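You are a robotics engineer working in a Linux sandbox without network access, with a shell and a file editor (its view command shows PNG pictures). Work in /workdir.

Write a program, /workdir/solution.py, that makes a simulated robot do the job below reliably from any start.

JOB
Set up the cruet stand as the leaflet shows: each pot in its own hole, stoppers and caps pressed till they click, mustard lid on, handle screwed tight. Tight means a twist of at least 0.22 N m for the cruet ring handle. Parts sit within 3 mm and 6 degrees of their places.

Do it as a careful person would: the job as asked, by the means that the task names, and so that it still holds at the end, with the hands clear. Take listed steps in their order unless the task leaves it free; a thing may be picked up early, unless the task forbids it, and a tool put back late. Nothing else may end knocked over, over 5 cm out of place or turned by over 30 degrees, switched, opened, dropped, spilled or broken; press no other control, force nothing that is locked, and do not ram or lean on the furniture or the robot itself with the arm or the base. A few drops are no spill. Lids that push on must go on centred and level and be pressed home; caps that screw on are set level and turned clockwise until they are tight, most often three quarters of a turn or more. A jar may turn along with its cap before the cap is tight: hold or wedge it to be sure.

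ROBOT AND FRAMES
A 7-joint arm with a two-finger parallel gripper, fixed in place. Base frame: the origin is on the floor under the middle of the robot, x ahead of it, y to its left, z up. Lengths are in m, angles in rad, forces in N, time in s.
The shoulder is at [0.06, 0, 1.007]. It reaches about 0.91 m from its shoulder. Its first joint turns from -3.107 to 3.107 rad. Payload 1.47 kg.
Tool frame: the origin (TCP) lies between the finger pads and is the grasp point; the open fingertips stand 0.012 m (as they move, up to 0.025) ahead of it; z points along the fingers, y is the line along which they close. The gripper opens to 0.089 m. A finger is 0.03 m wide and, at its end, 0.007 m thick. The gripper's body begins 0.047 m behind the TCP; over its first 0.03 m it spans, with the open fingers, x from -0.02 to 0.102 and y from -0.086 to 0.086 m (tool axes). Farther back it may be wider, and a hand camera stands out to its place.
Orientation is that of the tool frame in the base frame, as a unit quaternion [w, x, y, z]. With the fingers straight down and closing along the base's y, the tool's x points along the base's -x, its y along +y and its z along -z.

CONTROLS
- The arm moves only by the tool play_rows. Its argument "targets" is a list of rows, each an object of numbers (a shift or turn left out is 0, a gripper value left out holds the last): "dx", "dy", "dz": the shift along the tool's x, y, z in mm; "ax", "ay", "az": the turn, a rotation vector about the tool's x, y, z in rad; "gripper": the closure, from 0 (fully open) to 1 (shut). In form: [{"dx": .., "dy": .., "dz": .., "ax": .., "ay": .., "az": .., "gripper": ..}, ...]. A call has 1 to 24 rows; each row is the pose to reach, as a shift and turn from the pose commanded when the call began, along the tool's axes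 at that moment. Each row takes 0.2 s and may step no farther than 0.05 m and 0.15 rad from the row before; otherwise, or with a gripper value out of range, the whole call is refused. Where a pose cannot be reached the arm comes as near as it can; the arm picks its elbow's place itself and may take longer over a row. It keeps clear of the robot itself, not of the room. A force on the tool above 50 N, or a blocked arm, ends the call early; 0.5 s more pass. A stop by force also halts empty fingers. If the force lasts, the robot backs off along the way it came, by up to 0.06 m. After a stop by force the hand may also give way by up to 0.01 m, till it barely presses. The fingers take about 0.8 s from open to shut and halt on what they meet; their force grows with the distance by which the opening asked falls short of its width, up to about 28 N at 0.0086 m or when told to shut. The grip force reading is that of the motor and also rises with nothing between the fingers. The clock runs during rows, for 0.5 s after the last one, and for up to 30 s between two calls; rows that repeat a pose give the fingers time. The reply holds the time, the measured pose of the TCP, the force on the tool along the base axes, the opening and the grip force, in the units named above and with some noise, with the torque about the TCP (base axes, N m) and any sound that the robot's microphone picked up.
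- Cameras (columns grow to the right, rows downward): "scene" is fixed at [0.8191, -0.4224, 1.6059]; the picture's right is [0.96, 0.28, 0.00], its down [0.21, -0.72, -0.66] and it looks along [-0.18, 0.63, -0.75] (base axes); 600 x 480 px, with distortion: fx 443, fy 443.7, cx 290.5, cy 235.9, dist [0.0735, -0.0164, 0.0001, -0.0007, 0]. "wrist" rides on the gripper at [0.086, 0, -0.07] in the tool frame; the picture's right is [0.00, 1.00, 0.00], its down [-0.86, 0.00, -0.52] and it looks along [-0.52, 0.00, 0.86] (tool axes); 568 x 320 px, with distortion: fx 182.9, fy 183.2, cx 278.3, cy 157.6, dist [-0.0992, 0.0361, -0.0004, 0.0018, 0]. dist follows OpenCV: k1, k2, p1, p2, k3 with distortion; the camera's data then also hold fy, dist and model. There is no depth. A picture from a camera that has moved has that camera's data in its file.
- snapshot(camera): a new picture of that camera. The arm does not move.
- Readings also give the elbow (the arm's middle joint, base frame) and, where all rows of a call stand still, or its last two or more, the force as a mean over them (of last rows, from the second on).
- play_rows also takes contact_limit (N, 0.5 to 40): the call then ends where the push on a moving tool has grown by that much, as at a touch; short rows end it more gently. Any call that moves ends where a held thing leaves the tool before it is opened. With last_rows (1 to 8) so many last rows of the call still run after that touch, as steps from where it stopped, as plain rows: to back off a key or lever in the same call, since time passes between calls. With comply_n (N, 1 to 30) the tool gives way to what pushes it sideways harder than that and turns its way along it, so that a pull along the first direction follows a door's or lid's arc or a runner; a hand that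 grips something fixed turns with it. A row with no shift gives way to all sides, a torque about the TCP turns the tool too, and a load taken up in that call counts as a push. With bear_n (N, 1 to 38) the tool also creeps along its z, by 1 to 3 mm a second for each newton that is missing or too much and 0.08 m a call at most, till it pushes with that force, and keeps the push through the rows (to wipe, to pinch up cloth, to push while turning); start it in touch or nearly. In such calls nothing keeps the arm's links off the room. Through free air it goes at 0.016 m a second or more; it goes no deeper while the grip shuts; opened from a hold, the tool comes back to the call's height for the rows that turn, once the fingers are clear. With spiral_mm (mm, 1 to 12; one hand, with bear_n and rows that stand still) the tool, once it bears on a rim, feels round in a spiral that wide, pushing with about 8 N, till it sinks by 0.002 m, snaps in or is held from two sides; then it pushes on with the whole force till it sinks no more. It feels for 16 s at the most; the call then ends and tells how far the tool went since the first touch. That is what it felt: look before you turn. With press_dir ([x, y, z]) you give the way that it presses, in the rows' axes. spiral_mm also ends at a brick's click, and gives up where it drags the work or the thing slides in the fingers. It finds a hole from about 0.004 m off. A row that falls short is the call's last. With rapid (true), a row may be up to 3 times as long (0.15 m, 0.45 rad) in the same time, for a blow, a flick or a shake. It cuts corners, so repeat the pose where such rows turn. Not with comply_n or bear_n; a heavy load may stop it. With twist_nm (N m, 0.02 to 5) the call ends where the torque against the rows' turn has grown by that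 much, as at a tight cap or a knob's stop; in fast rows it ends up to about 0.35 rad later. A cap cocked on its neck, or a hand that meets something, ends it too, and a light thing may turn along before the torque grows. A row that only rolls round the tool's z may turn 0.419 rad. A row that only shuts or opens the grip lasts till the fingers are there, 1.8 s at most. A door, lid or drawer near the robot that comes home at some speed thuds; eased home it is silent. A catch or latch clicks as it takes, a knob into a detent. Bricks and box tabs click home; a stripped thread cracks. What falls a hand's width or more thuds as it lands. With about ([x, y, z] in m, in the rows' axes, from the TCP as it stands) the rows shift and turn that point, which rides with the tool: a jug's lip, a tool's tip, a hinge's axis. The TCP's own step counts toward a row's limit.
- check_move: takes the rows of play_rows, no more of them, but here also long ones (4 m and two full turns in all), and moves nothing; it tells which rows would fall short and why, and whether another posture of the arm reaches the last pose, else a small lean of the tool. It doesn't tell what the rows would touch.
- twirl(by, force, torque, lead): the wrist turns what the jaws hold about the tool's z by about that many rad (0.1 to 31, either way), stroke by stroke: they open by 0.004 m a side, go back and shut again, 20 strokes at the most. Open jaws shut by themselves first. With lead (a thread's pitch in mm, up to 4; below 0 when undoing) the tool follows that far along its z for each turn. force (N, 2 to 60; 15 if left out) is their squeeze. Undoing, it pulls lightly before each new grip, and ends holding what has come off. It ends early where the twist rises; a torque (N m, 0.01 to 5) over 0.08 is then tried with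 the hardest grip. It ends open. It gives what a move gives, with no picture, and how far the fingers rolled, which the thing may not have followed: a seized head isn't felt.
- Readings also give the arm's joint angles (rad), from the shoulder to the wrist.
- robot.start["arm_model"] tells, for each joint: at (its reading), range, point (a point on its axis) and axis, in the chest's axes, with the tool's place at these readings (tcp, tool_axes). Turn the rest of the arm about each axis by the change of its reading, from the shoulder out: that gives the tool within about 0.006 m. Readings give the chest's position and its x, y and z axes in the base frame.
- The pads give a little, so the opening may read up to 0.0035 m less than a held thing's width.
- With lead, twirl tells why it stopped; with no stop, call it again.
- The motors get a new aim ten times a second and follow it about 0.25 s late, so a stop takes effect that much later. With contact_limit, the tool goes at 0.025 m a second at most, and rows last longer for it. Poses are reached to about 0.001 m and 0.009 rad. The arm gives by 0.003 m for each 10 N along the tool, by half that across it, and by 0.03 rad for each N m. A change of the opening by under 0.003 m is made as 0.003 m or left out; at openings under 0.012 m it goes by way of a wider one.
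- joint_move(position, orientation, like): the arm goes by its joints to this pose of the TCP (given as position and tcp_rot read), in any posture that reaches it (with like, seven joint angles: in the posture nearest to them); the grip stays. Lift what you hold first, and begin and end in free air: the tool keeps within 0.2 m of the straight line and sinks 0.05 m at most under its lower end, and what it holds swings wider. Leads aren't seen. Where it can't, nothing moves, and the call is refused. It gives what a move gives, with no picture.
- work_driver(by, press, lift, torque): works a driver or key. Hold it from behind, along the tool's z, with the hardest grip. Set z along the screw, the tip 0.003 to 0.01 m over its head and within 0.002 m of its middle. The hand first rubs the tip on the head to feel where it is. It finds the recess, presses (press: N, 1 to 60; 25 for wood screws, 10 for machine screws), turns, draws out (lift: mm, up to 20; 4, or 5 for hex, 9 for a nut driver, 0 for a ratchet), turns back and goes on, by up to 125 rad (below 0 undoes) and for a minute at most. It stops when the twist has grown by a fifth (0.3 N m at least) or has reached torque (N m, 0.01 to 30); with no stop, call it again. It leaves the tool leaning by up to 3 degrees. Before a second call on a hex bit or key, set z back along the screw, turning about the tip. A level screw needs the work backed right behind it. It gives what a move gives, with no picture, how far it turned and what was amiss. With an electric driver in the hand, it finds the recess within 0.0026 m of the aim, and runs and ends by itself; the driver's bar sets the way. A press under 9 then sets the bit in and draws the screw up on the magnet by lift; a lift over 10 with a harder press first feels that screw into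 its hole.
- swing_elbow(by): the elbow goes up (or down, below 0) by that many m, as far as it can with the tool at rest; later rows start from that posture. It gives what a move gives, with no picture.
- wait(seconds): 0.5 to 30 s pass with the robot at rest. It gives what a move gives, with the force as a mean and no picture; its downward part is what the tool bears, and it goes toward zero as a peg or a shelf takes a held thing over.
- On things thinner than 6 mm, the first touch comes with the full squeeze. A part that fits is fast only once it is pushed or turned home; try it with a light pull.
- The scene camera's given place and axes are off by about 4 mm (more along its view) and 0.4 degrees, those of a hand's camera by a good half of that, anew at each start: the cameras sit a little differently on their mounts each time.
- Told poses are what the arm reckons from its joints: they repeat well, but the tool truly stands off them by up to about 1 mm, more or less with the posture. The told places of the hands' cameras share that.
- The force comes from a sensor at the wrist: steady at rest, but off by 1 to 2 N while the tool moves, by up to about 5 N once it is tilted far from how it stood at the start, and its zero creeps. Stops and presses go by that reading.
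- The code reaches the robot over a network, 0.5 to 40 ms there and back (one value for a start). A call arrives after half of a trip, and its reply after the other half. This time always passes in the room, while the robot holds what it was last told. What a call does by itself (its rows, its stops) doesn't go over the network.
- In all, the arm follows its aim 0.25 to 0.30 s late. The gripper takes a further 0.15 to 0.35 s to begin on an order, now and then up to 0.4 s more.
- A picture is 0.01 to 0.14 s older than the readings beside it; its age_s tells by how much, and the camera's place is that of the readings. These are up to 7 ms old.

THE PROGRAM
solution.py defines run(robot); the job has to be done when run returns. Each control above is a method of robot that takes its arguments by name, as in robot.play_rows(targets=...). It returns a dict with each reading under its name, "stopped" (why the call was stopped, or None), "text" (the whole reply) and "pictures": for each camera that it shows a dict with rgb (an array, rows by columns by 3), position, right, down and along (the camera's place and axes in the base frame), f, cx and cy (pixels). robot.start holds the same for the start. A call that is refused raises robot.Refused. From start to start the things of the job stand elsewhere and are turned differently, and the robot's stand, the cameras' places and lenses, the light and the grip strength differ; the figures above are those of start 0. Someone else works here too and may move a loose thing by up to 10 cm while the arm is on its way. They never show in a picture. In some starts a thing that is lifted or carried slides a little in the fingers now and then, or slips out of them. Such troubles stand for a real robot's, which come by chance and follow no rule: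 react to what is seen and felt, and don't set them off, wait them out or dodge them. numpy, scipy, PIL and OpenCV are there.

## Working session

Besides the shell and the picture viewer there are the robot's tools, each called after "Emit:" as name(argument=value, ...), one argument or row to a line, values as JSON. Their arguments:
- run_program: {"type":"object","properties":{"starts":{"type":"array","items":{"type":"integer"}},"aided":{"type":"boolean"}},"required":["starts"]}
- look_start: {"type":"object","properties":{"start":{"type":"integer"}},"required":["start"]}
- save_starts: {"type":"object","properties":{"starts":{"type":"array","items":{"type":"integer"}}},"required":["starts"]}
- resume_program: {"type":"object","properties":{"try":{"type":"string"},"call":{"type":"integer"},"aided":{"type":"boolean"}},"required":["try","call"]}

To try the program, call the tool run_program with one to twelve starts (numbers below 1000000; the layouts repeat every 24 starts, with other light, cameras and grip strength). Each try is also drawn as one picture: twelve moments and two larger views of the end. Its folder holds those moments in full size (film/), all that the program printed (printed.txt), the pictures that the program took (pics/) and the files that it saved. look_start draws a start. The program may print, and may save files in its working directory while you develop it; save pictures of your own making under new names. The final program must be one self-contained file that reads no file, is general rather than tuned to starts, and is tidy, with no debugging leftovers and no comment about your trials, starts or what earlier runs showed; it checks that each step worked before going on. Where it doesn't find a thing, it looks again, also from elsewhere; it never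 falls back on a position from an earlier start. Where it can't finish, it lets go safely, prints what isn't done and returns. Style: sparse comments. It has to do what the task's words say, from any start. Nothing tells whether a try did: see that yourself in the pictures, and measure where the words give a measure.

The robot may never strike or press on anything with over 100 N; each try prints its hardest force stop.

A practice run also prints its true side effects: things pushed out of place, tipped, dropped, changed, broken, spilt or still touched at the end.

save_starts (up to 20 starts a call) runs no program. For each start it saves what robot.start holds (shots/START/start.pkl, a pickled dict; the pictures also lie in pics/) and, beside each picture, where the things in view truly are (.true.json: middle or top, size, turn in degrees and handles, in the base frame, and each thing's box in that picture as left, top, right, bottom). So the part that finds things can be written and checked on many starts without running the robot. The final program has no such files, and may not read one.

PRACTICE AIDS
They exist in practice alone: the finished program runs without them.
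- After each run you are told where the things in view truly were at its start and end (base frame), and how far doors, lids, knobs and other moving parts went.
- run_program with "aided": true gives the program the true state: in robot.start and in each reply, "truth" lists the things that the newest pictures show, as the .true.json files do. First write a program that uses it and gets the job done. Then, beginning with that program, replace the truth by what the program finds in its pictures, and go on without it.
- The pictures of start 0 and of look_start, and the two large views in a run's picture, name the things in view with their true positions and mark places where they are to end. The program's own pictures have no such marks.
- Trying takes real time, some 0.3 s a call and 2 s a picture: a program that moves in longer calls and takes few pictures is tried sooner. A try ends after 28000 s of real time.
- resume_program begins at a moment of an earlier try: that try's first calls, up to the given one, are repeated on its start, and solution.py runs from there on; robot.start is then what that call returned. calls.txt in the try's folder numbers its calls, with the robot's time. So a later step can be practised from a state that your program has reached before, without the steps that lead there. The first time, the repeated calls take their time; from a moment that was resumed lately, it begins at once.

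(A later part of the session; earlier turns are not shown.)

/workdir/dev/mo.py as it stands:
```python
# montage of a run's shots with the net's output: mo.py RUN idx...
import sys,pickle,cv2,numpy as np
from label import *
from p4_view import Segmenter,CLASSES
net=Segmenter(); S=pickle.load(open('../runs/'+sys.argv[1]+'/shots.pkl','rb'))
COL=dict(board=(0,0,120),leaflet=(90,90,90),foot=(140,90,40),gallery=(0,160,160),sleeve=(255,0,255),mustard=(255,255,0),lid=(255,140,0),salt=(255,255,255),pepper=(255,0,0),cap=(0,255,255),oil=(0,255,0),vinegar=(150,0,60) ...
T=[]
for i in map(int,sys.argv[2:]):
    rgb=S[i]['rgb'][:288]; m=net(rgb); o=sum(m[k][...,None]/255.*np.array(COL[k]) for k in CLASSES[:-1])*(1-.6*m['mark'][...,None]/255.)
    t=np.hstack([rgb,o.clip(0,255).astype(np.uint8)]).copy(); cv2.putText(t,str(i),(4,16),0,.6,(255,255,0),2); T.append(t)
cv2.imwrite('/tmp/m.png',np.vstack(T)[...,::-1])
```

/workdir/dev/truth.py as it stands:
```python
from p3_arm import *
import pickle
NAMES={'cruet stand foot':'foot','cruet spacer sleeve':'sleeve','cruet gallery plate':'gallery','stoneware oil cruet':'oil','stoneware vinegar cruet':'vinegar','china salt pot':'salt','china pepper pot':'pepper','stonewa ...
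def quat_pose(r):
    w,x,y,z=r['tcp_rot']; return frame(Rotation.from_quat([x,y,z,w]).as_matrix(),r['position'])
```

```bash
cd /workdir/dev; export OPENBLAS_NUM_THREADS=1; cat mk3.py; cat train.py; python3 mo.py 024_start279 127 128 130 131 132 133 134 135 137 138 139 141
```

```text
# labels for full runs: mk3.py NET MODE RUN...   (MODE 0: priors only for held parts, 1: refit them by the net)
from label import *
from p5_fit import *
from mk2 import oriented,useful
import glob,sys,time,shutil
net=Segmenter(pickle.load(open(sys.argv[1],'rb'))); MODE=int(sys.argv[2]); BIG=('rack','rails','leaflet')
def build(S):
    inst=[]
    for i,s in enumerate(S):
        s['heldrec']=None; recs=[(NAMES[t['name']],t) for t in s['truth'] if t['name'] in NAMES]
        if s['held']:
            c=[t for k,t in recs if k==s['held']]; m=Thing(s['held'],s['T']@s['hold']).middle
            if c and min(norm(m-t['centre']) for t in c)<.03: s['heldrec']=min(c,key=lambda t:norm(m-t['centre']))
        for k,t in recs:
            if t is s['heldrec']: continue
            for e in inst[::-1]:
                if e['k']==k and np.abs(np.subtract(e['t']['centre'],t['centre'])).max()<(.0011 if k in BIG else .0005) and abs(e['t']['tilt']-t['tilt'])<2 and (k in TURNED or abs((e['t']['yaw']-t['yaw']+180)%360-180)<(1.5 if k in BIG else .5)): e['seen'].append(i); break
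            else: inst.append(dict(k=k,t=t,seen=[i]))
    for e in inst:
        t=e['t']; e['th'],e['ok']=truth_thing(e['k'],t); e['T0']=e['th'].T; e['idx']=[]
    for i,s in enumerate(S):
        s['here'],s['maybe']=[],[]
        for k in {e['k'] for e in inst}:
            n=(2 if k in('cap','stopper') else 1)-(s['held']==k); C=[e for e in inst if e['k']==k]; gap=lambda e:min(abs(j-i) for j in e['seen'])
            far=lambda e,L:all(norm(np.subtract(e['t']['centre'],o['t']['centre']))>.012 for o in L)
            here=[e for e in C if i in e['seen']]
            for e in sorted(C,key=gap):
                if len(here)>=n or not far(e,here): continue
                same=[j for o in C if not far(o,[e]) for j in o['seen']]; a,b=min(same),max(same)
                rivals=[o for o in C if far(o,[e]+here) and any((b<j if i>b else j<a) for j in o['seen'])]
                if a<=i<=b or (not rivals or k in BIG) and not any(S[j]['held']==k for j in range(min(i,b),max(i,a))): here.append(e)
            if len(here)<n:
                for side in(-1,1):
                    L=sorted([e for e in C if far(e,here) and any((j-i)*side>0 for j in e['seen'])],key=lambda e:min(abs(j-i) for j in e['seen'] if (j-i)*side>0))
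                    s['maybe']+=L[:n-len(here)]
            s['here']+=here
            for e in here: e['idx'].append(i)
    return inst
def ghost(th): return (Thing('blob',frame(p=th.middle)),KINDS[th.kind].bound+.003) if KINDS[th.kind].bound<.1 else (th,.006)
for r in sys.argv[3:]:
    S=pickle.load(open(r+'/shots.pkl','rb')); name=r.split('/')[-1]; t0=time.time(); mount=S[-1]['mount'].copy()
    V=[View(s,net(s['rgb'][:ROWS]),s['T'],s['width'],mount) for s in S]; I=build(S)
    for s,v in zip(S,V): v.carried=[Thing(s['held'],s['T']@s['hold'])] if s['held'] else []
    oth=lambda e:[o['th'] for o in S[e['seen'][len(e['seen'])//2]]['here'] if o['k']!=e['k']]
    def edges(e,n=8):
        lee=([4e-4,4e-4,2e-4,.002,.002,.006] if e['k']!='leaflet' else [1e-3]*3+[.01]*3) if e['ok'] and e['k']!='handle' else [4e-4]*3+([.03]*3 if 3<e['t']['tilt']<88 else [.01]*3)
        E=Edges(e['th'],useful(e['th'],V,e['seen'],n*(2 if e['k'] in('foot','gallery') else 1)),oth(e),np.array(lee),most=60); E.anchor=e['T0']; return E
    def some(L): return [E for E in (edges(e) for e in L if useful(e['th'],V,e['seen'],1)) if len(E.own)]
    for sc in ((6,4,3),(2,1.5,1.2)): fit(some([e for e in I if e['ok'] and e['k']!='leaflet' and len(e['seen'])>4]),sc,mount)
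    msg=[]
    for e in I:
        if not e['ok']:
            k=e['th'].kind; views=useful(e['th'],V,e['seen'],8); H=oriented(k,e['t'])
            if e['t']['tilt']<=2 and k!='gallery': e['th']=truth_thing(k,dict(e['t'],tilt=0))[0]; e['T0']=e['th'].T; e['ok']=True; continue
            if not H or not views: msg.append(f'NONE {k}'); continue
            P=Patch(H[0],views,oth(e),40); sc=np.array([P.agreement(h) for h in H]); b=H[sc.argmax()]
            e['th']=b; e['T0']=b.T; e['ok']=sc.max()>.45 or e['t']['tilt']>85 and len(H)<3; msg.append('%s/%d %.2f'%(k,e['t']['tilt'],sc.max()))
    Es=some([e for e in I if e['ok'] and (MODE or len(e['seen'])>4)])
    for j in range(0,len(Es),20): fit(Es[j:j+20],(3,2,1.5,1.2))
    med=np.median(np.abs(np.concatenate([E.miss for E in Es]))); holds=[]
    for i,(s,v) in enumerate(zip(S,V)):
        v.told=v.T; v.mount=np.eye(4); ths=[e['th'] for e in s['here'] if e['ok']]
        Es=[E for E in (Edges(Thing(t.kind,t.T),[v],[o for o in ths if o is not t],np.full(6,1e-6),most=40) for t in ths if t.kind!='leaflet' and v.project(t.skin(12))[1].any()) if len(E.own)]
        if Es: fit(Es,(3,2,1.5,1.2),v.mount,slack=[5e-4]*3+[.0015]*3)
        s['tool']=v.T@inv(mount)@inv(camera_pose(s))@s['T']; s['cam']=v.T
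        if s['heldrec']:
            p=apply(inv(s['tool']),np.array(s['heldrec']['centre'])); h=Thing(s['held'],s['hold'])
            if s['held']=='gallery': p=p+h.T[:3,1]*MM
            a=(s['tool']@s['hold'])[2,2]; s['good']=abs(np.degrees(np.arccos(np.clip(a,-1,1)))-s['heldrec']['tilt'])<2.5 or s['held']=='sleeve' and abs(np.degrees(np.arccos(np.clip(-a,-1,1)))-s['heldrec']['tilt'])<2.5
            if holds and holds[-1]['idx'][-1]==i-1 and holds[-1]['k']==s['held'] and norm(holds[-1]["p"][-1]-p)<.0028: holds[-1]['idx'].append(i); holds[-1]['p'].append(p)
            else: holds.append(dict(k=s['held'],idx=[i],p=[p]))
    ys=[np.mean(h['p'],0)[1] for h in holds if h['k']!='gallery']; y0=np.median(ys) if ys else 0
    for h in holds:
        T=S[h['idx'][0]]['hold']; p=np.mean(h['p'],0); p[1]=y0+(p[1]-y0)*(h['k']=='gallery'); h['T']=shifted(T,p-Thing(h['k'],T).middle)
        if MODE:
            views=[]
            for i in h['idx']: w=View(S[i],V[i].maps,np.eye(4),S[i]['width'],np.eye(4)); w.told=inv(S[i]['tool'])@S[i]['cam']; views.append(w)
            th=refine(Thing(h['k'],h['T']),views,[],np.array([6e-4,4e-4,6e-4,.005,.015,.005])); h['moved']=(th.middle-p)/MM; h['T']=th.T
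        for i in h['idx']: S[i]['inhand']=h['T']
    print(name,len(S),np.round(mount[:3,3]*1e3,1),np.round(rotvec(mount[:3,:3])*1e3,1),'med %.2f y0 %.1f sd %.1f'%(med,y0/MM,np.std(ys)/MM),*msg,flush=True)
    for i,(s,v) in enumerate(zip(S,V)):
        L=[(e['th'],0) if e['ok'] else ghost(e['th']) for e in s['here']]+[ghost(e['th']) for e in s['maybe']]
        L+=[(Thing(k,T),.03 if k=='leaflet' else .005) for k,T,_ in S[-1]['things'] if k in BIG and not any(e['k']==k for e in s['here'])]
        if 'inhand' in s: th=Thing(s['held'],s['tool']@s['inhand']); L.append((th,0) if s['good'] else (th,.006))
        elif s['held']: L.append((Thing(s['held'],s['T']@s['hold']),.005))
        f=f'../data/{name}_{i:03d}'; cv2.imwrite(f+'.png',s['rgb'][:ROWS]); cv2.imwrite(f+'.lab.png',render(v,L,s['rgb']))
    pickle.dump(dict(mount=mount,holds=holds,tools=[s['tool'] for s in S],cams=[s['cam'] for s in S],I=[dict(k=e['k'],T=e['th'].T,t=e['t'],idx=e['idx'],ok=e['ok']) for e in I]),open(r+'/fitted.pkl','wb')); print(' %.0fs'%(time.time()-t0),flush=True)
import os,sys
os.environ['OPENBLAS_NUM_THREADS']='1'; os.environ['OMP_NUM_THREADS']='1'
import numpy as np,cv2,glob,pickle,time,multiprocessing as mp
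from scipy.linalg.blas import sgemm
cv2.setNumThreads(0)
NC=15; CH=(24,32,48,48); CROP=96; F=np.float32
def shapes():
    L=[(3,3,12,CH[0]),(3,3,CH[0],CH[0])]
    for a,b in zip(CH,CH[1:]): L+=[(4*a,b),(3,3,b,b),(3,3,b,b)]
    for a,b in list(zip(CH,CH[1:]))[::-1]: L+=[(b,4*a),(3,3,a,a)]
    return L+[(3,3,CH[0],CH[0]),(CH[0],4*(NC+1))]
def views(flat):
    out=[];i=0
    for s in shapes():
        n=int(np.prod(s)); out.append((flat[i:i+n].reshape(s),flat[i+n:i+n+s[-1]])); i+=n+s[-1]
    return out
NP=sum(int(np.prod(s))+s[-1] for s in shapes())
def fold(x):
    n,h,w,c=x.shape; return x.reshape(n,h//2,2,w//2,2,c).transpose(0,1,3,2,4,5).reshape(n,h//2,w//2,4*c)
def unfold(x):
    n,h,w,c=x.shape; return x.reshape(n,h,w,2,2,c//4).transpose(0,1,3,2,4,5).reshape(n,2*h,2*w,c//4)
def padflat(x):
    n,h,w,c=x.shape; m=w+2; P=np.zeros((n*(h+1)*(w+1)+2*m,c),F); P[m:-m].reshape(n,h+1,w+1,c)[:,:h,:w]=x; return P
def shiftconv(P,W,shape,flip=False):
    n,h,w,_=shape; m=w+2; M=len(P)-2*m; out=np.empty((M,W.shape[2 if flip else 3]),F)
    for k in range(9):
        i,j=divmod(k,3); o=((i-1)*(w+1)+j-1)*(-1 if flip else 1)+m
        sgemm(1.0,W[i,j].T,P[o:o+M].T,beta=float(k>0),c=out.T,overwrite_c=1,trans_a=flip)
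    return out.reshape(n,h+1,w+1,-1)[:,:h,:w]
class Tape:
    def __init__(s,W,G): s.W,s.G,s.i,s.saved=W,G,0,[]
    def conv(s,x):
        w,b=s.W[s.i]; s.i+=1; P=padflat(x); y=shiftconv(P,w,x.shape)+b; np.maximum(y,0,out=y); s.saved.append((P,y)); return y
    def mix(s,x):
        w,b=s.W[s.i]; s.i+=1; s.saved.append(x); y=x.reshape(-1,x.shape[-1])@w; y+=b; return y.reshape(x.shape[:3]+(-1,))
    def bconv(s,g,need=True):
        s.i-=1; w,b=s.W[s.i]; gw,gb=s.G[s.i]; P,y=s.saved.pop(); D=padflat(g*(y>0)); wd=g.shape[2]; m=wd+2; M=len(P)-2*m; d=D[m:-m]
        gb+=np.ones(M,F)@d
        for k in range(9):
            i,j=divmod(k,3); o=(i-1)*(wd+1)+j-1+m; gw[i,j]+=P[o:o+M].T@d
        if need: return shiftconv(D,w,g.shape,True)
    def bmix(s,g):
        s.i-=1; w,b=s.W[s.i]; gw,gb=s.G[s.i]; x=s.saved.pop(); d=g.reshape(-1,g.shape[-1]); gw+=x.reshape(len(d),-1).T@d; gb+=np.ones(len(d),F)@d
        return (d@w.T).reshape(x.shape)
def step(W,G,x,lab,wt):
    """lab: (n,h/2,w/2,4,9) sub-pixel ids, wt: (n,h/2,w/2,4)"""
    t=Tape(W,G); x=t.conv(t.conv(fold(x))); sk=[]
    for _ in range(3): sk.append(x); x=t.mix(fold(x)); x=x+t.conv(t.conv(x))
    while sk: x=unfold(t.mix(x))+sk.pop(); x=x+t.conv(x)
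    y=t.mix(t.conv(x)); shp=y.shape; y=np.ascontiguousarray(y.reshape(-1,NC+1).T); lab=lab.reshape(-1,9); wt=wt.ravel(); N=len(wt)
    z=y[:NC]; z-=z.max(0); np.maximum(z,-40,out=z); np.exp(z,out=z); z/=z.sum(0); y[NC]=0.5+0.5*np.tanh(y[NC]/2)
    ar=np.arange(N); c=np.minimum(lab[:,4]&31,NC-1); loss=float(wt@-np.log(z[c,ar]+1e-7))
    mixed=np.nonzero((lab!=lab[:,4:5]).any(1)&(wt>0))[0]; pure=np.ones(N,F); pure[mixed]=0
    z[c,ar]-=pure; y[NC]-=pure*(lab[:,4]>=32)
    for k in range(9): l=lab[mixed,k]; z[l&31,mixed]-=1/9; y[NC,mixed]-=(l>=32)/9
    sq=float((y[:,mixed]**2).sum()); y*=wt; y[np.abs(y)<1e-9]=0
    g=t.bconv(t.bmix(np.ascontiguousarray(y.T).reshape(shp)))
    for _ in range(3): g=g+t.bconv(g); sk.append(g); g=t.bmix(fold(g))
    for _ in range(3): g=g+t.bconv(t.bconv(g)); g=unfold(t.bmix(g))+sk.pop()
    t.bconv(t.bconv(g),False)
    return np.array([loss,wt.sum(),sq,len(mixed)])
PICK=np.array([0,.3,.3,1.2,1.2,1.5,1,1.2,1.2,1.2,1.6,.9,.9,1.6,1.8])
BAL=np.array([0,.3,.3,1,1,2.2,1,1.6,1,1.3,1.4,.8,.8,1.7,1.5])
def index(files):
    try: C=pickle.load(open('/workdir/nets/index.pkl','rb'))
    except OSError: C={}
    for f in files:
        key=(f,os.path.getmtime(f))
        if key not in C: ids=cv2.imread(f[:-4]+'.lab.png',0)[1::3,1::3]; C[key]=np.bincount(np.where(ids==255,0,ids&31).ravel(),minlength=NC)
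    pickle.dump(C,open('/workdir/nets/index.pkl','wb')); N=np.array([C[f,os.path.getmtime(f)] for f in files]); P=np.minimum(N,2500)**.8*(N>40)
    return P/P.sum(0)
def crops(files,rng,per=4):
    while True:
        focus=rng.choice(NC,p=BAL/BAL.sum()); f=files[rng.choice(len(files),p=INDEX[:,focus])]; im=cv2.imread(f); big=cv2.imread(f[:-4]+'.lab.png',0); ids=big[1::3,1::3]; H,Wd=ids.shape
        cls=np.where(ids==255,0,ids&31).astype(np.uint8); cnt=np.bincount(cls.ravel(),minlength=NC); pr=PICK*np.minimum(1,cnt/150)*(1+(cnt>900)*.6)+1e-6; pr[focus]+=1.5*pr.sum()
        for _ in range(per):
            if rng.random()<.8 and pr.max()>.01:
                v,u=np.nonzero(cls==rng.choice(NC,p=pr/pr.sum()))
                if not len(v): continue
                k=rng.integers(len(v)); cu,cv=u[k]+rng.uniform(-22,22),v[k]+rng.uniform(-22,22)
            else: cu,cv=rng.uniform(0,Wd),rng.uniform(0,H)
            if rng.random()<.35:
                sc=np.exp(rng.uniform(-.5,.25)); a=rng.uniform(0,6.3); M=sc*np.array([[np.cos(a),-np.sin(a)],[np.sin(a),np.cos(a)]]); o=np.array([cu,cv])-M@[47.5,47.5]
                x=cv2.warpAffine(im,np.c_[M,o],(CROP,CROP),flags=cv2.INTER_CUBIC|cv2.WARP_INVERSE_MAP,borderMode=cv2.BORDER_REFLECT)
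                l=cv2.warpAffine(big,np.c_[M,3*o+1-M@[1,1]],(3*CROP,3*CROP),flags=cv2.INTER_NEAREST|cv2.WARP_INVERSE_MAP,borderValue=255)
            else:
                u0,v0=int(np.clip(cu-48,0,Wd-CROP)),int(np.clip(cv-48,0,H-CROP)); x=im[v0:v0+CROP,u0:u0+CROP]; l=big[3*v0:3*(v0+CROP),3*u0:3*(u0+CROP)]
                if rng.random()<.5: x,l=x[:,::-1],l[:,::-1]
                if rng.random()<.6: k=rng.integers(4); x,l=np.rot90(x,k),np.rot90(l,k)
            x=np.ascontiguousarray(x).astype(F); l=np.ascontiguousarray(l)
            if rng.random()<.35: x=cv2.GaussianBlur(x,(0,0),rng.uniform(.3,.9))
            elif rng.random()<.15: x=np.maximum(x+(x-cv2.GaussianBlur(x,(0,0),1))*rng.uniform(0,.8),0)
            sat=np.exp(rng.normal(0,.12)); M=np.diag(np.exp(rng.normal(0,.05,3)+rng.normal(0,.035)*np.array([1,0,-1])+rng.normal(0,.17)))@(sat*np.eye(3)+(1-sat)/3)
            x=np.maximum(cv2.transform(x,M),0)
            if rng.random()<.25: x*=np.exp(cv2.resize((rng.normal(0,.15,(3,3,1))+rng.normal(0,.06,(3,3,1))*[1,0,-.7]).astype(F),(CROP,CROP),interpolation=cv2.INTER_CUBIC))
            x=128*(x/128)**F(np.exp(rng.normal(0,.09)))
            if rng.random()<.5: x+=rng.standard_normal((CROP,CROP,3 if rng.random()<.5 else 1),F)*F(rng.uniform(0,4))
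            x=np.sqrt(np.clip(x,0,255))/3-F(3.3)
            c=np.ascontiguousarray(l[1::3,1::3]); ign=cv2.dilate(l,np.ones((3,3),np.uint8))[1::3,1::3]==255
            p=np.where((c==255)|((c&31)<3),0,c).astype(np.uint8); k=np.ones((5,5),np.uint8); near=cv2.dilate(p,k)!=cv2.erode(p,k)
            wt=np.where(ign,0,np.where(near,4,np.where((p&31)>4,2,1))).astype(F)
            yield x,fold(l.reshape(CROP,3,CROP,3).transpose(0,2,1,3).reshape(1,CROP,CROP,9))[0],fold(wt[None,...,None])[0]
def work(me,nw,files,flat,grads,bar,steps,lr0,out):
    rng=np.random.default_rng(int(time.time())+me); src=crops(files,rng); buf=[next(src) for _ in range(300)]
    W=views(flat); G=views(grads[me]); m=np.zeros(NP,F); v=np.zeros(NP,F); m2=np.zeros(NP,F); st=0; t0=time.time(); decay=np.zeros(NP,F)
    for w,b in views(decay): w[:]=0.03
    for it in range(1,steps+1):
        grads[me]=0
        for _ in range(8//nw):
            B=[]
            for _ in range(2): k=rng.integers(len(buf)); B.append(buf[k]); buf[k]=next(src)
            st=st+step(W,G,*map(np.stack,zip(*B)))
        bar.wait(); g=grads.sum(0)/F(16*CROP*CROP); bar.wait()
        n=np.sqrt(g@g); ref=n if it==1 else .98*ref+.02*min(n,3*ref); g*=F(min(1,2*ref/n))
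        m+=F(.1)*(g-m); v+=F(.01)*(g*g-v); lr=lr0*min(1,it/200)*min(1,(1.005-it/steps)/.6)
        upd=(m/F(1-.9**it))/(np.sqrt(v/F(1-.99**it))+F(1e-8)); m2+=F(.05)*(g-m2)
        for (u,_),(n_,_) in list(zip(views(upd),views(F(.95)*m2+F(.05)*g)))[:-1]:
            X=n_.reshape(-1,n_.shape[-1]); tr=X.shape[0]>X.shape[1]; X=X.T if tr else X; X=X/(np.linalg.norm(X)+F(1e-12))
            for _ in range(5): A=X@X.T; X=F(3.4445)*X+(F(-4.775)*A+F(2.0315)*(A@A))@X
            u[:]=((X.T if tr else X)*F(.25*np.sqrt(X.shape[1]))).reshape(u.shape)
        flat-=F(lr)*(upd+decay*flat)
        if me==0 and (it%500==0 or it==steps):
            print(it,'loss %.4f edge %.4f'%(st[0]/st[1],st[2]/st[3]),'%.0fs'%(time.time()-t0),flush=True); st=0
            pickle.dump([(w.copy(),b.copy()) for w,b in W],open(out+'.tmp','wb')); os.replace(out+'.tmp',out)
if __name__=='__main__':
    out,steps,lr0,nw=sys.argv[1],int(sys.argv[2]),float(sys.argv[3]),int(sys.argv[4]); rng=np.random.default_rng(0)
    flat=np.zeros(NP,F)
    for k,(w,b) in enumerate(views(flat)): w[:]=rng.normal(0,np.sqrt((1.3 if w.ndim==4 else .6)/np.prod(w.shape[:-1])),w.shape)
    if len(sys.argv)>5:
        for (w,b),(w0,b0) in zip(views(flat),pickle.load(open(sys.argv[5],'rb'))): w[:]=w0; b[:]=b0
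    files=[f for f in glob.glob('/workdir/data/*.png') if not f.endswith('.lab.png') and os.path.exists(f[:-4]+'.lab.png')]; print(NP,'params',len(files),'pictures',flush=True)
    INDEX=index(files)
    grads=np.frombuffer(mp.RawArray('f',nw*NP),F).reshape(nw,NP); bar=mp.Barrier(nw)
    P=[mp.Process(target=work,args=(i,nw,files,flat,grads,bar,steps,lr0,out)) for i in range(nw)]
    [p.start() for p in P]; [p.join() for p in P]
```

View /tmp/m.png

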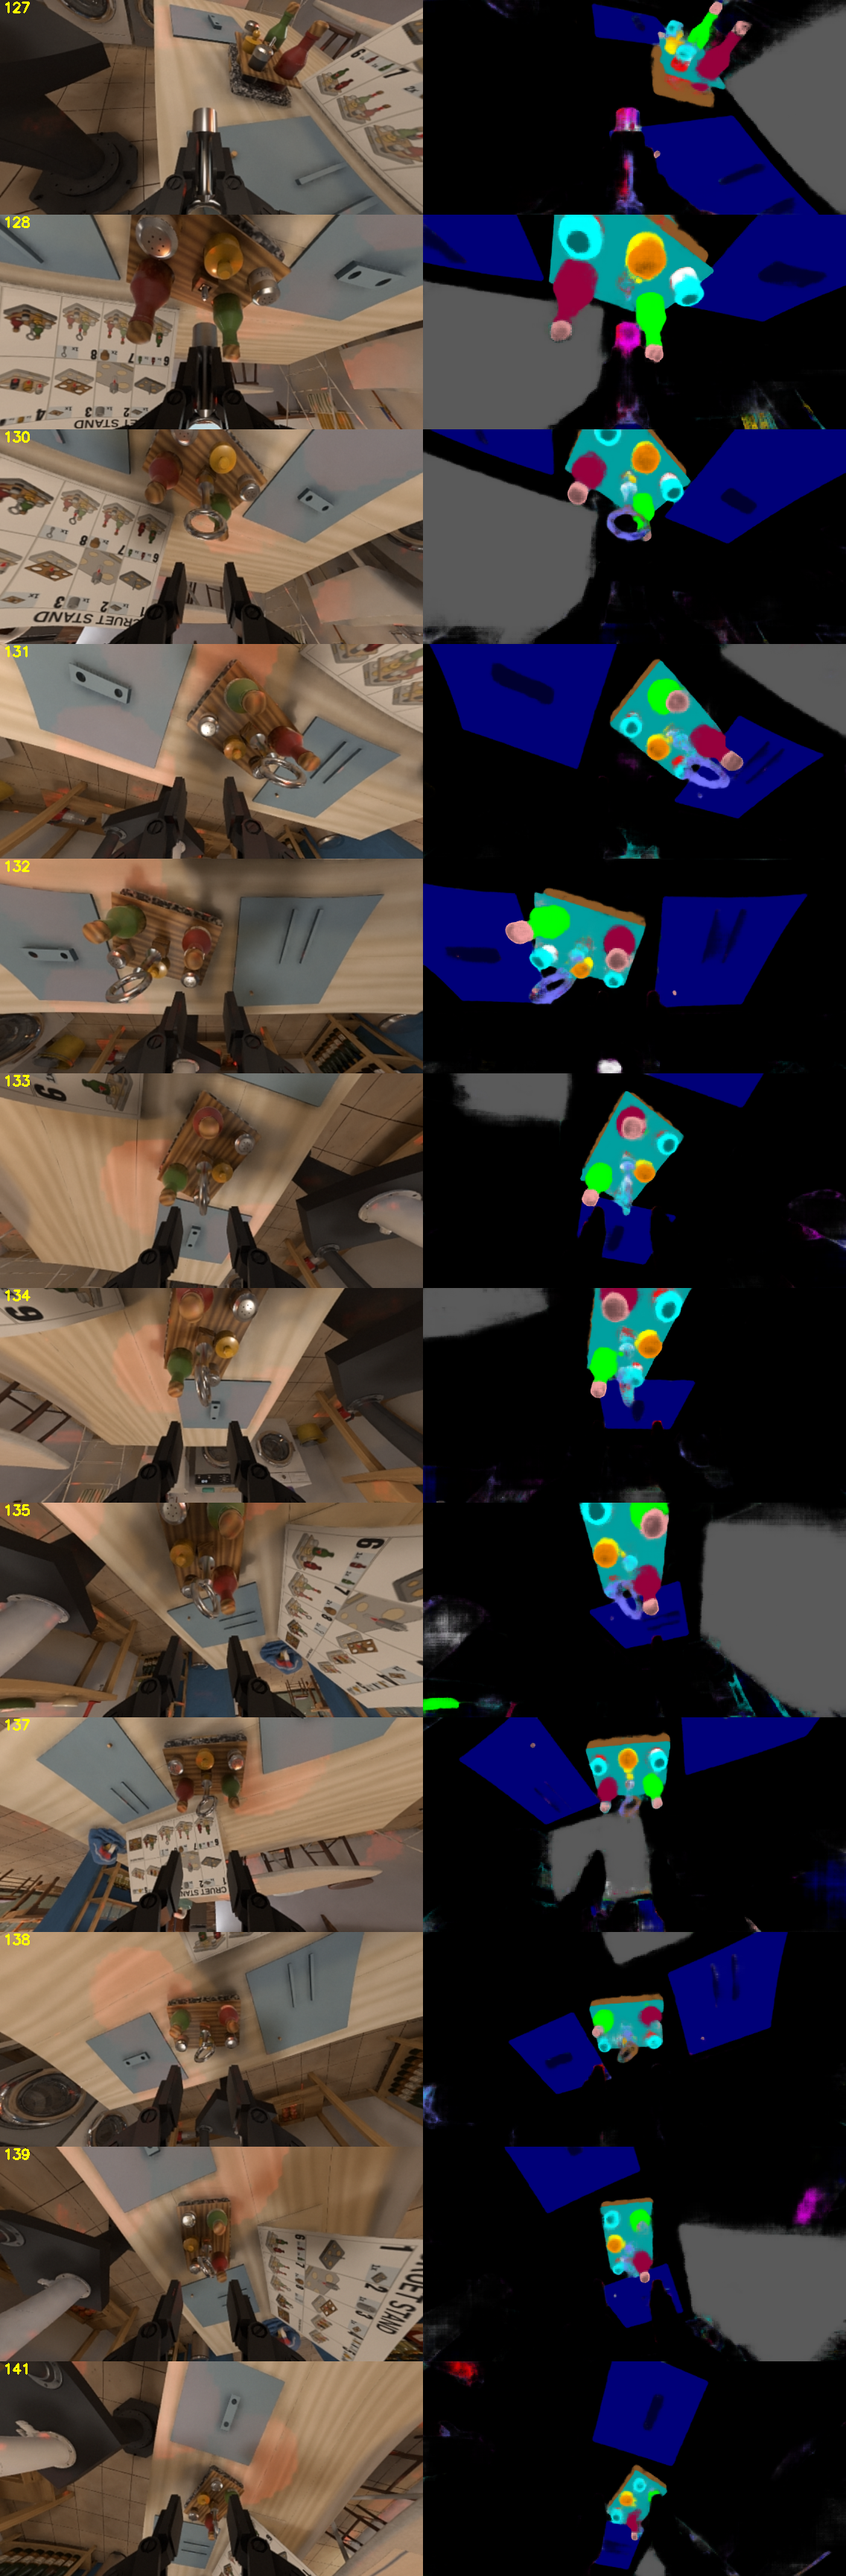

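```bash
cd /workdir/dev; export OPENBLAS_NUM_THREADS=1; pkill -f train.py; tail -1 ../nets/n7.log; R=($(ls -d ../runs/024_*)); (python3 mk3.py ../nets/n6.pkl 1 ${R[@]:0:4} > /tmp/l1.log 2>&1 &) ; timeout 570 python3 mk3.py ../nets/n6.pkl 1 ${R[@]:4:4} > /tmp/l2.log 2>&1; cat /tmp/l1.log /tmp/l2.log; cat label.py | head -60; cat mk2.py | head -30
```

```text
16000 loss 0.5266 edge 0.3479 2302s
024_start265 208 [-0.8 -0.3  7.7] [-2.7  8.  -4.5] med 0.70 y0 0.5 sd 0.5 lid/31 0.70
 93s
024_start273 212 [ 3.2 -1.3 -0.5] [-2.1  2.3  3.9] med 0.64 y0 -0.7 sd 0.6 vinegar/90 0.91 mustard/19 0.91 vinegar/90 0.92
 99s
024_start277 247 [-0.2  0.1 -1. ] [-5.   4.  -0.3] med 0.60 y0 0.0 sd 0.2 handle/100 0.77 stopper/92 0.63
 106s
024_start279 219 [ 1.6 -1.5  5.6] [-7.5  7.7  2. ] med 0.66 y0 0.1 sd 0.4 sleeve/90 0.75 gallery/4 0.90 stopper/92 0.64 handle/98 0.52 handle/98 0.69
 88s
024_start282 253 [-0.3 -0.2  1.3] [-2.5  1.4 -1.1] med 0.73 y0 0.7 sd 0.8 oil/90 0.89 vinegar/90 0.88 mustard/17 0.92 handle/89 0.69 vinegar/90 0.90 oil/90 0.88 oil/90 0.91 stopper/92 0.65
 107s
024_start283 280 [-0.1  0.5  0.4] [-2.9  4.5  3.7] med 0.65 y0 -0.6 sd 0.4 vinegar/90 0.92 salt/62 0.59 lid/25 0.69 handle/90 0.65 salt/60 0.77 vinegar/90 0.91
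 130s
024_start285 249 [ 0.2  0.3 -1.4] [-1.5  2.6  0.8] med 0.67 y0 0.9 sd 0.5 sleeve/90 0.70 gallery/4 0.90 vinegar/90 0.93 salt/90 0.83 cap/18 0.79 sleeve/90 0.65
 100s
024_start287 218 [ 0.5 -0.4  0. ] [-2.5  2.8  0.7] med 0.70 y0 -0.3 sd 0.4 gallery/4 0.92 oil/90 0.87 mustard/14 0.92 stopper/92 0.65 cap/23 0.77
 93s
"""Renders 3x labels: id (0 other, 1.. CLASSES), +32 mark, 255 ignore"""
from truth import *
from p4_view import *
ID={c:i+1 for i,c in enumerate(CLASSES[:-1])}; ID['rack']=ID['rails']=ID['board']
_rays={}
def all_rays(v):
    key=(round(v.lens[0,0],2),round(v.lens[0,2],2),round(v.dist[0],4))
    if key not in _rays:
        if len(_rays)>1: _rays.clear()
        uv=np.stack(np.meshgrid(np.arange(-1,569),np.arange(-1,ROWS+1)),-1).reshape(-1,2)
        r=v.rays(uv).reshape(ROWS+2,570,3).astype('f')
        _rays[key]=unit(cv2.resize(r,None,fx=3,fy=3,interpolation=cv2.INTER_LINEAR)[3:-3,3:-3]).astype('f')
    return _rays[key]
def trace(th,o,d,grow=0):
    K=KINDS[th.kind]; Ti=inv(th.T); o=apply(Ti,o); c=np.array([0,0,K.height/2])-o
    cw=Ti[:3,:3].T@c; b=d@cw.astype('f'); disc=b*b-c@c+(K.bound+grow+0.002)**2
    idx=np.nonzero((disc>0)&(b+np.sqrt(np.maximum(disc,0))>0))[0]
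    out=np.full(len(d),np.inf); mark=np.zeros(len(d),bool)
    if not len(idx): return out,mark
    dl=d[idx]@Ti[:3,:3].T; s=np.sqrt(disc[idx]); t=np.maximum(b[idx]-s,0.01); far=b[idx]+s
    with np.errstate(all='ignore'):
        z0=(-grow-.001-o[2])/dl[:,2]; z1=(K.height+grow+.001-o[2])/dl[:,2]
    t=np.maximum(t,np.minimum(z0,z1)); far=np.minimum(far,np.maximum(z0,z1))
    act=np.nonzero(t<far)[0]; hit=np.zeros(len(t),bool)
    for k in range(120):
        if not len(act): break
        e=K.shape(o+dl[act]*t[act,None])-grow
        h=e<1e-5; hit[act[h]]=True; t[act]+=np.where(h,0,e+(3e-5 if k<20 else 3e-4))
        act=act[~h&(t[act]<far[act])]
    out[idx[hit]]=t[hit]; p=o+dl[hit]*t[hit,None]
    if th.kind in('rack','rails'): m=p[:,2]>0.0085
    else:
        m=np.zeros(len(p),bool)
        dh=dl[hit]
        for x,y,z,r,f in K.marks:
            with np.errstate(all='ignore'): s=(z*MM-p[:,2])/dh[:,2]; c=p+dh*s[:,None]
            m|=(np.hypot(c[:,0]-x*MM,c[:,1]-y*MM)<r*MM)&(np.abs(s)<(0.002 if th.kind=='foot' else 0.012))&(dh[:,2]*f<0)
    mark[idx[hit]]=m
    return out,mark
def shade(things,o,d):
    best=np.full(len(d),np.inf); ids=np.zeros(len(d),np.uint8)
    for th,grow in things:
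        t,m=trace(th,o,d,grow); w=t<best; best[w]=t[w]
        ids[w]=255 if grow else ID[th.kind]+32*m[w]
    return ids
def render(v,things,rgb):
    """things: (Thing, grow); grow>0 marks an ignored hull"""
    R=all_rays(v); T=v.T; Rm=T[:3,:3].T.astype('f'); o=T[:3,3]
    ids=shade(things,o,R[1::3,1::3].reshape(-1,3)@Rm).reshape(ROWS,568)
    k=np.ones((3,3),np.uint8); edge=cv2.dilate(ids,k)!=cv2.erode(ids,k)
    big=np.repeat(np.repeat(ids,3,0),3,1); e3=np.repeat(np.repeat(edge,3,0),3,1)
    big[e3]=shade(things,o,R[e3]@Rm)
    g=rgb[:ROWS].max(2); dark=g<0.33*np.percentile(g,90)
    hand=~v.open; other=hand&cv2.erode(dark.astype(np.uint8),k).astype(bool)&(((ids&31)<=ID['leaflet'])|(cv2.erode(hand.astype(np.uint8),np.ones((13,13)))>0)&((ids&31)!=ID['pepper'])&((ids&31)!=ID['sleeve'])&((ids&31)!=ID['handle'])&((ids&31)!=ID['cap'])&(ids!=255))
    big[np.repeat(np.repeat(hand,3,0),3,1)]=255; big[np.repeat(np.repeat(other,3,0),3,1)]=0
    return big
PAL=np.zeros((256,3),np.uint8); PAL[1:15]=[(60,90,160),(200,200,200),(120,120,120),(170,110,50),(0,255,255),(255,220,0),(255,140,0),(255,255,255),(130,0,200),(255,0,255),(0,200,0),(255,0,0),(255,170,170),(0,120,255)]; PAL[33:47]=PAL[1:15]//2+[0,100,0]; PAL[255]=(40,0,0)
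def overlay(rgb,big):
    im=cv2.resize(rgb[:ROWS],None,fx=3,fy=3,interpolation=cv2.INTER_CUBIC); k=np.ones((2,2),np.uint8)
    e=cv2.dilate(big,k)!=cv2.erode(big,k); im[e]=(0,255,0); im[big==255]=im[big==255]*.7+np.array([60,0,0]); return im
from label import *
from p5_fit import *
import glob,sys,time,copy
def oriented(k,t):
    c=np.array(t['centre'],float); ct=np.cos(t['tilt']*DEG); E=t['foot_top_z'][1]-t['foot_top_z'][0]; out=[]; b=np.arccos(abs(ct))*.9999
    for be in b*np.sin(np.linspace(-1,1,61)*np.pi/2):
        for sg in (1,-1):
            R=rot(UP*t['yaw']*DEG)@rot([0,be,0])@rot([sg*np.arccos(np.clip(ct/np.cos(be),-1,1)),0,0])
            if abs(np.abs(R[2])@t['size']-E)>0.003 or k=='handle' and (sg<0 and ct<.5 or abs(be)>.6): continue
            if any(norm(o.T[:3,:3]-R).max()<.03 if k in('handle','gallery') else norm(o.axis-R[:,2])<.03 for o in out): continue
            out.append(Thing(k,frame(R,c-R[:,2]*KINDS[k].height/2+R[:,1]*MM*(k=='gallery'))))
    return out
def instances(S):
    inst={}; last=S[-1]['seen']; skip=set()
    for i,s in enumerate(S):
        seen=dict(S[8]['seen'] if i<8 else s['seen'])
        for k in('gboard','pboard','leaflet','rack','rails'):
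            if k in last: seen[k]=last[k]
        for k,v in seen.items():
            for t in v:
                for key,e in inst.items():
                    if key[0]==k and np.abs(np.subtract(key[1],t['centre'])).max()<0.0011 and abs(key[2]-t['tilt'])<2: e['idx'].append(i); break
                else: inst[(k,tuple(t['centre']),t['tilt'])]=dict(k=k,t=t,idx=[i])
    for e in inst.values():
        if e['idx'][0]>0: skip|={e['idx'][0]}
        if e['idx'][-1]<len(S)-1: skip|={e['idx'][-1]}
        e['th'],e['ok']=truth_thing(e['k'],e['t'])
    return list(inst.values()),skip
def useful(th,V,idx,n):
    sc=[]
```

```bash
cd /workdir/dev; export OPENBLAS_NUM_THREADS=1; cat truth.py | head -40; cat ml.py; python3 ml.py 024_start279 127 128 130 131 132 133 134 135 137
```

```text
from p3_arm import *
import pickle
NAMES={'cruet stand foot':'foot','cruet spacer sleeve':'sleeve','cruet gallery plate':'gallery','stoneware oil cruet':'oil','stoneware vinegar cruet':'vinegar','china salt pot':'salt','china pepper pot':'pepper','stoneware mustard pot':'mustard','mustard pot lid':'lid','cruet stopper':'stopper','shaker cap':'cap','cruet ring handle':'handle','cruet gallery board':'rails','cruet pot board':'rack','cruet stand leaflet':'leaflet'}
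def quat_pose(r):
    w,x,y,z=r['tcp_rot']; return frame(Rotation.from_quat([x,y,z,w]).as_matrix(),r['position'])
# label overlays, cropped round the centre: ml.py RUN idx...
import sys,cv2,numpy as np
from label import overlay
T=[]
for i in map(int,sys.argv[2:]):
    f=f'../data/{sys.argv[1]}_{i:03d}'; o=overlay(cv2.imread(f+'.png'),cv2.imread(f+'.lab.png',0))[864-600:,852-330:852+330]; o=cv2.resize(o,None,fx=.72,fy=.72,interpolation=cv2.INTER_AREA); cv2.putText(o,str(i),(4,16),0,.6,(255,255,0),2); T.append(o)
while len(T)%3: T.append(0*T[0])
cv2.imwrite('/tmp/m.png',np.vstack([np.hstack(T[i:i+3]) for i in range(0,len(T),3)])[...,::-1])
```

View /tmp/m.png

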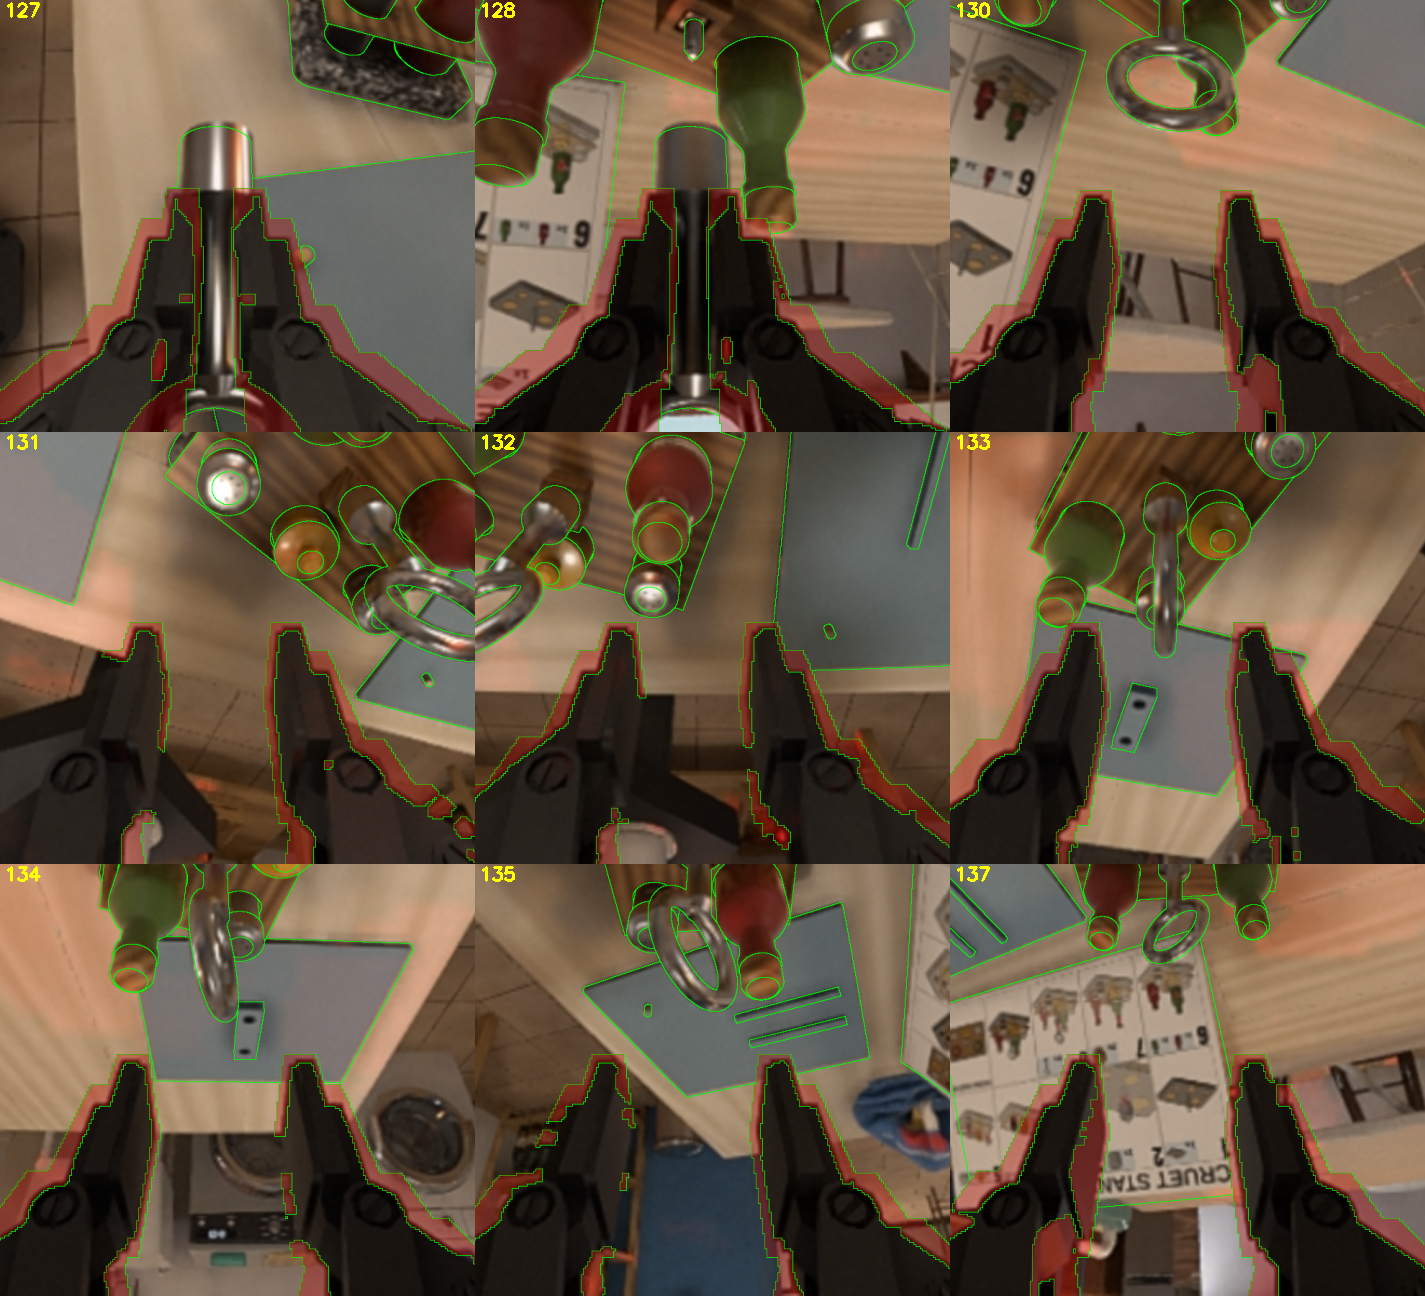

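```bash
cd /workdir/dev; export OPENBLAS_NUM_THREADS=1; nohup nice python3 train.py ../nets/n8.pkl 36000 .003 2 ../nets/n7.pkl > ../nets/n8.log 2>&1 &
cd /workdir/runs
show(){ awk "/$2/{f=1} /$3/{f=0} f" 024_start$1/log.txt | grep -v '^    \. [0-9]* [0-9.]* ' | cut -c1-190 | head -${4:-70}; }
echo "#### 265"; show 265 "==== the sleeve" "==== the salt" 120 | grep -v "picture\|in hand\|hold \[\|  find lid \[\]"
```

```text
#### 265
========= the sleeve on the foot
  examine sleeve 0.75 lead 0.75 [0.76 0.73] ERR [ 0.4 -1.9 -2.9] tilt 0/0
  off seat [ 273.419 -304.095  -16.928] tilt 0
  plan sleeve direct 1.1 best 1.1 
  confirm 0.81 shift 2.2
  confirmed ERR [ 0.2 -1.7 -3.4] tilt 0/0
  stand foot 0.95 shift 1.3
  stand foot 0.95 shift 0.1
  lowered 5 False left [ 0.76  -0.415 53.87 ] [-0.1 -0.4  0.7]
  lowered 10 False left [ 0.76  -0.515 -0.33 ] [-1.7 -0.9  5. ]
  examine sleeve 0.65 lead 0.65 [0.53 0.59] ERR [ 0.7  2.4 -0.3] tilt 0/0
SEEK lid
  find lid [(array([ 0.509, -0.054,  0.759]), np.float64(0.71))]
  examine sleeve 0.56 lead 0.56 [0.53 0.33] ERR [-0.5 -0.4  0. ] tilt 0/0
  stand foot 0.94 shift 1.7
  off seat [ 1.062 -1.023  0.036] tilt 0
========= the gallery on the foot
  examine gallery 0.97 lead 0.26 [0.98 0.96] ERR [-0.1  1.5 -0.8] tilt 0/0 yaw -0.8
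  off seat [ 210.143 -181.405  -34.768] tilt 0
  plan gallery direct 0.6 best 0.6 
  confirm 0.97 shift 0.5
  confirmed ERR [ 0.1  1.6 -0.6] tilt 0/0 yaw -0.8
  stand foot 0.86 shift 1.8
  stand foot 0.89 shift 0.7
  lowered 5 False left [ 0.208 -0.319 24.934] [ 0.5 -0.5  0. ]
  lowered 10 False left [ 0.208 -0.519 -0.666] [-0.2 -0.2  0.7]
  examine gallery 0.95 lead 0.27 [0.95 0.94] ERR [-0.3  0.6 -1.3] tilt 0/0 yaw -1.1
  stand foot 0.89 shift 1.2
  off seat [-0.82  -0.348 -1.347] tilt 0
========= the mustard on the gallery
  examine mustard 0.95 lead 0.33 [0.94 0.91] ERR [-0.3  0.1 -0.8] tilt 0/0
  off seat [ 145.692 -310.059  -14.854] tilt 0
  plan mustard direct 1.1 best 1.1 
  confirm 0.96 shift 0.8
  confirmed ERR [-0.3  0.4 -0.9] tilt 0/0
  stand gallery 0.95 shift 0.8
  stand gallery 0.94 shift 0.4
  lowered 5 False left [ 0.588 -0.033 -1.264] [-0.1 -0.7  2.8]
  examine mustard 0.95 lead 0.40 [0.91 0.92] ERR [-0.9  0.4 -1.2] tilt 0/0
  stand gallery 0.91 shift 1.1
  off seat [ 0.115  0.765 -1.227] tilt 0
========= the pepper on the gallery
  examine pepper 0.83 lead 0.31 [0.77 0.85] ERR [-0.6 -0.  -2.5] tilt 0/0
  off seat [-384.365  174.755  -16.488] tilt 0
  plan pepper direct 0.9 best 0.9 
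  confirm 0.76 shift 1.6
  confirmed ERR [-0.5  0.5 -1.7] tilt 0/0
  stand gallery 0.90 shift 1.4
  stand gallery 0.85 shift 0.3
  lowered 5 False left [ 0.063  0.2   -1.08 ] [-1.  -0.4  2.1]
  examine pepper 0.90 lead 0.23 [0.78 0.91] ERR [ 0.1 -0.4 -1.1] tilt 0/0
SEEK lid
```

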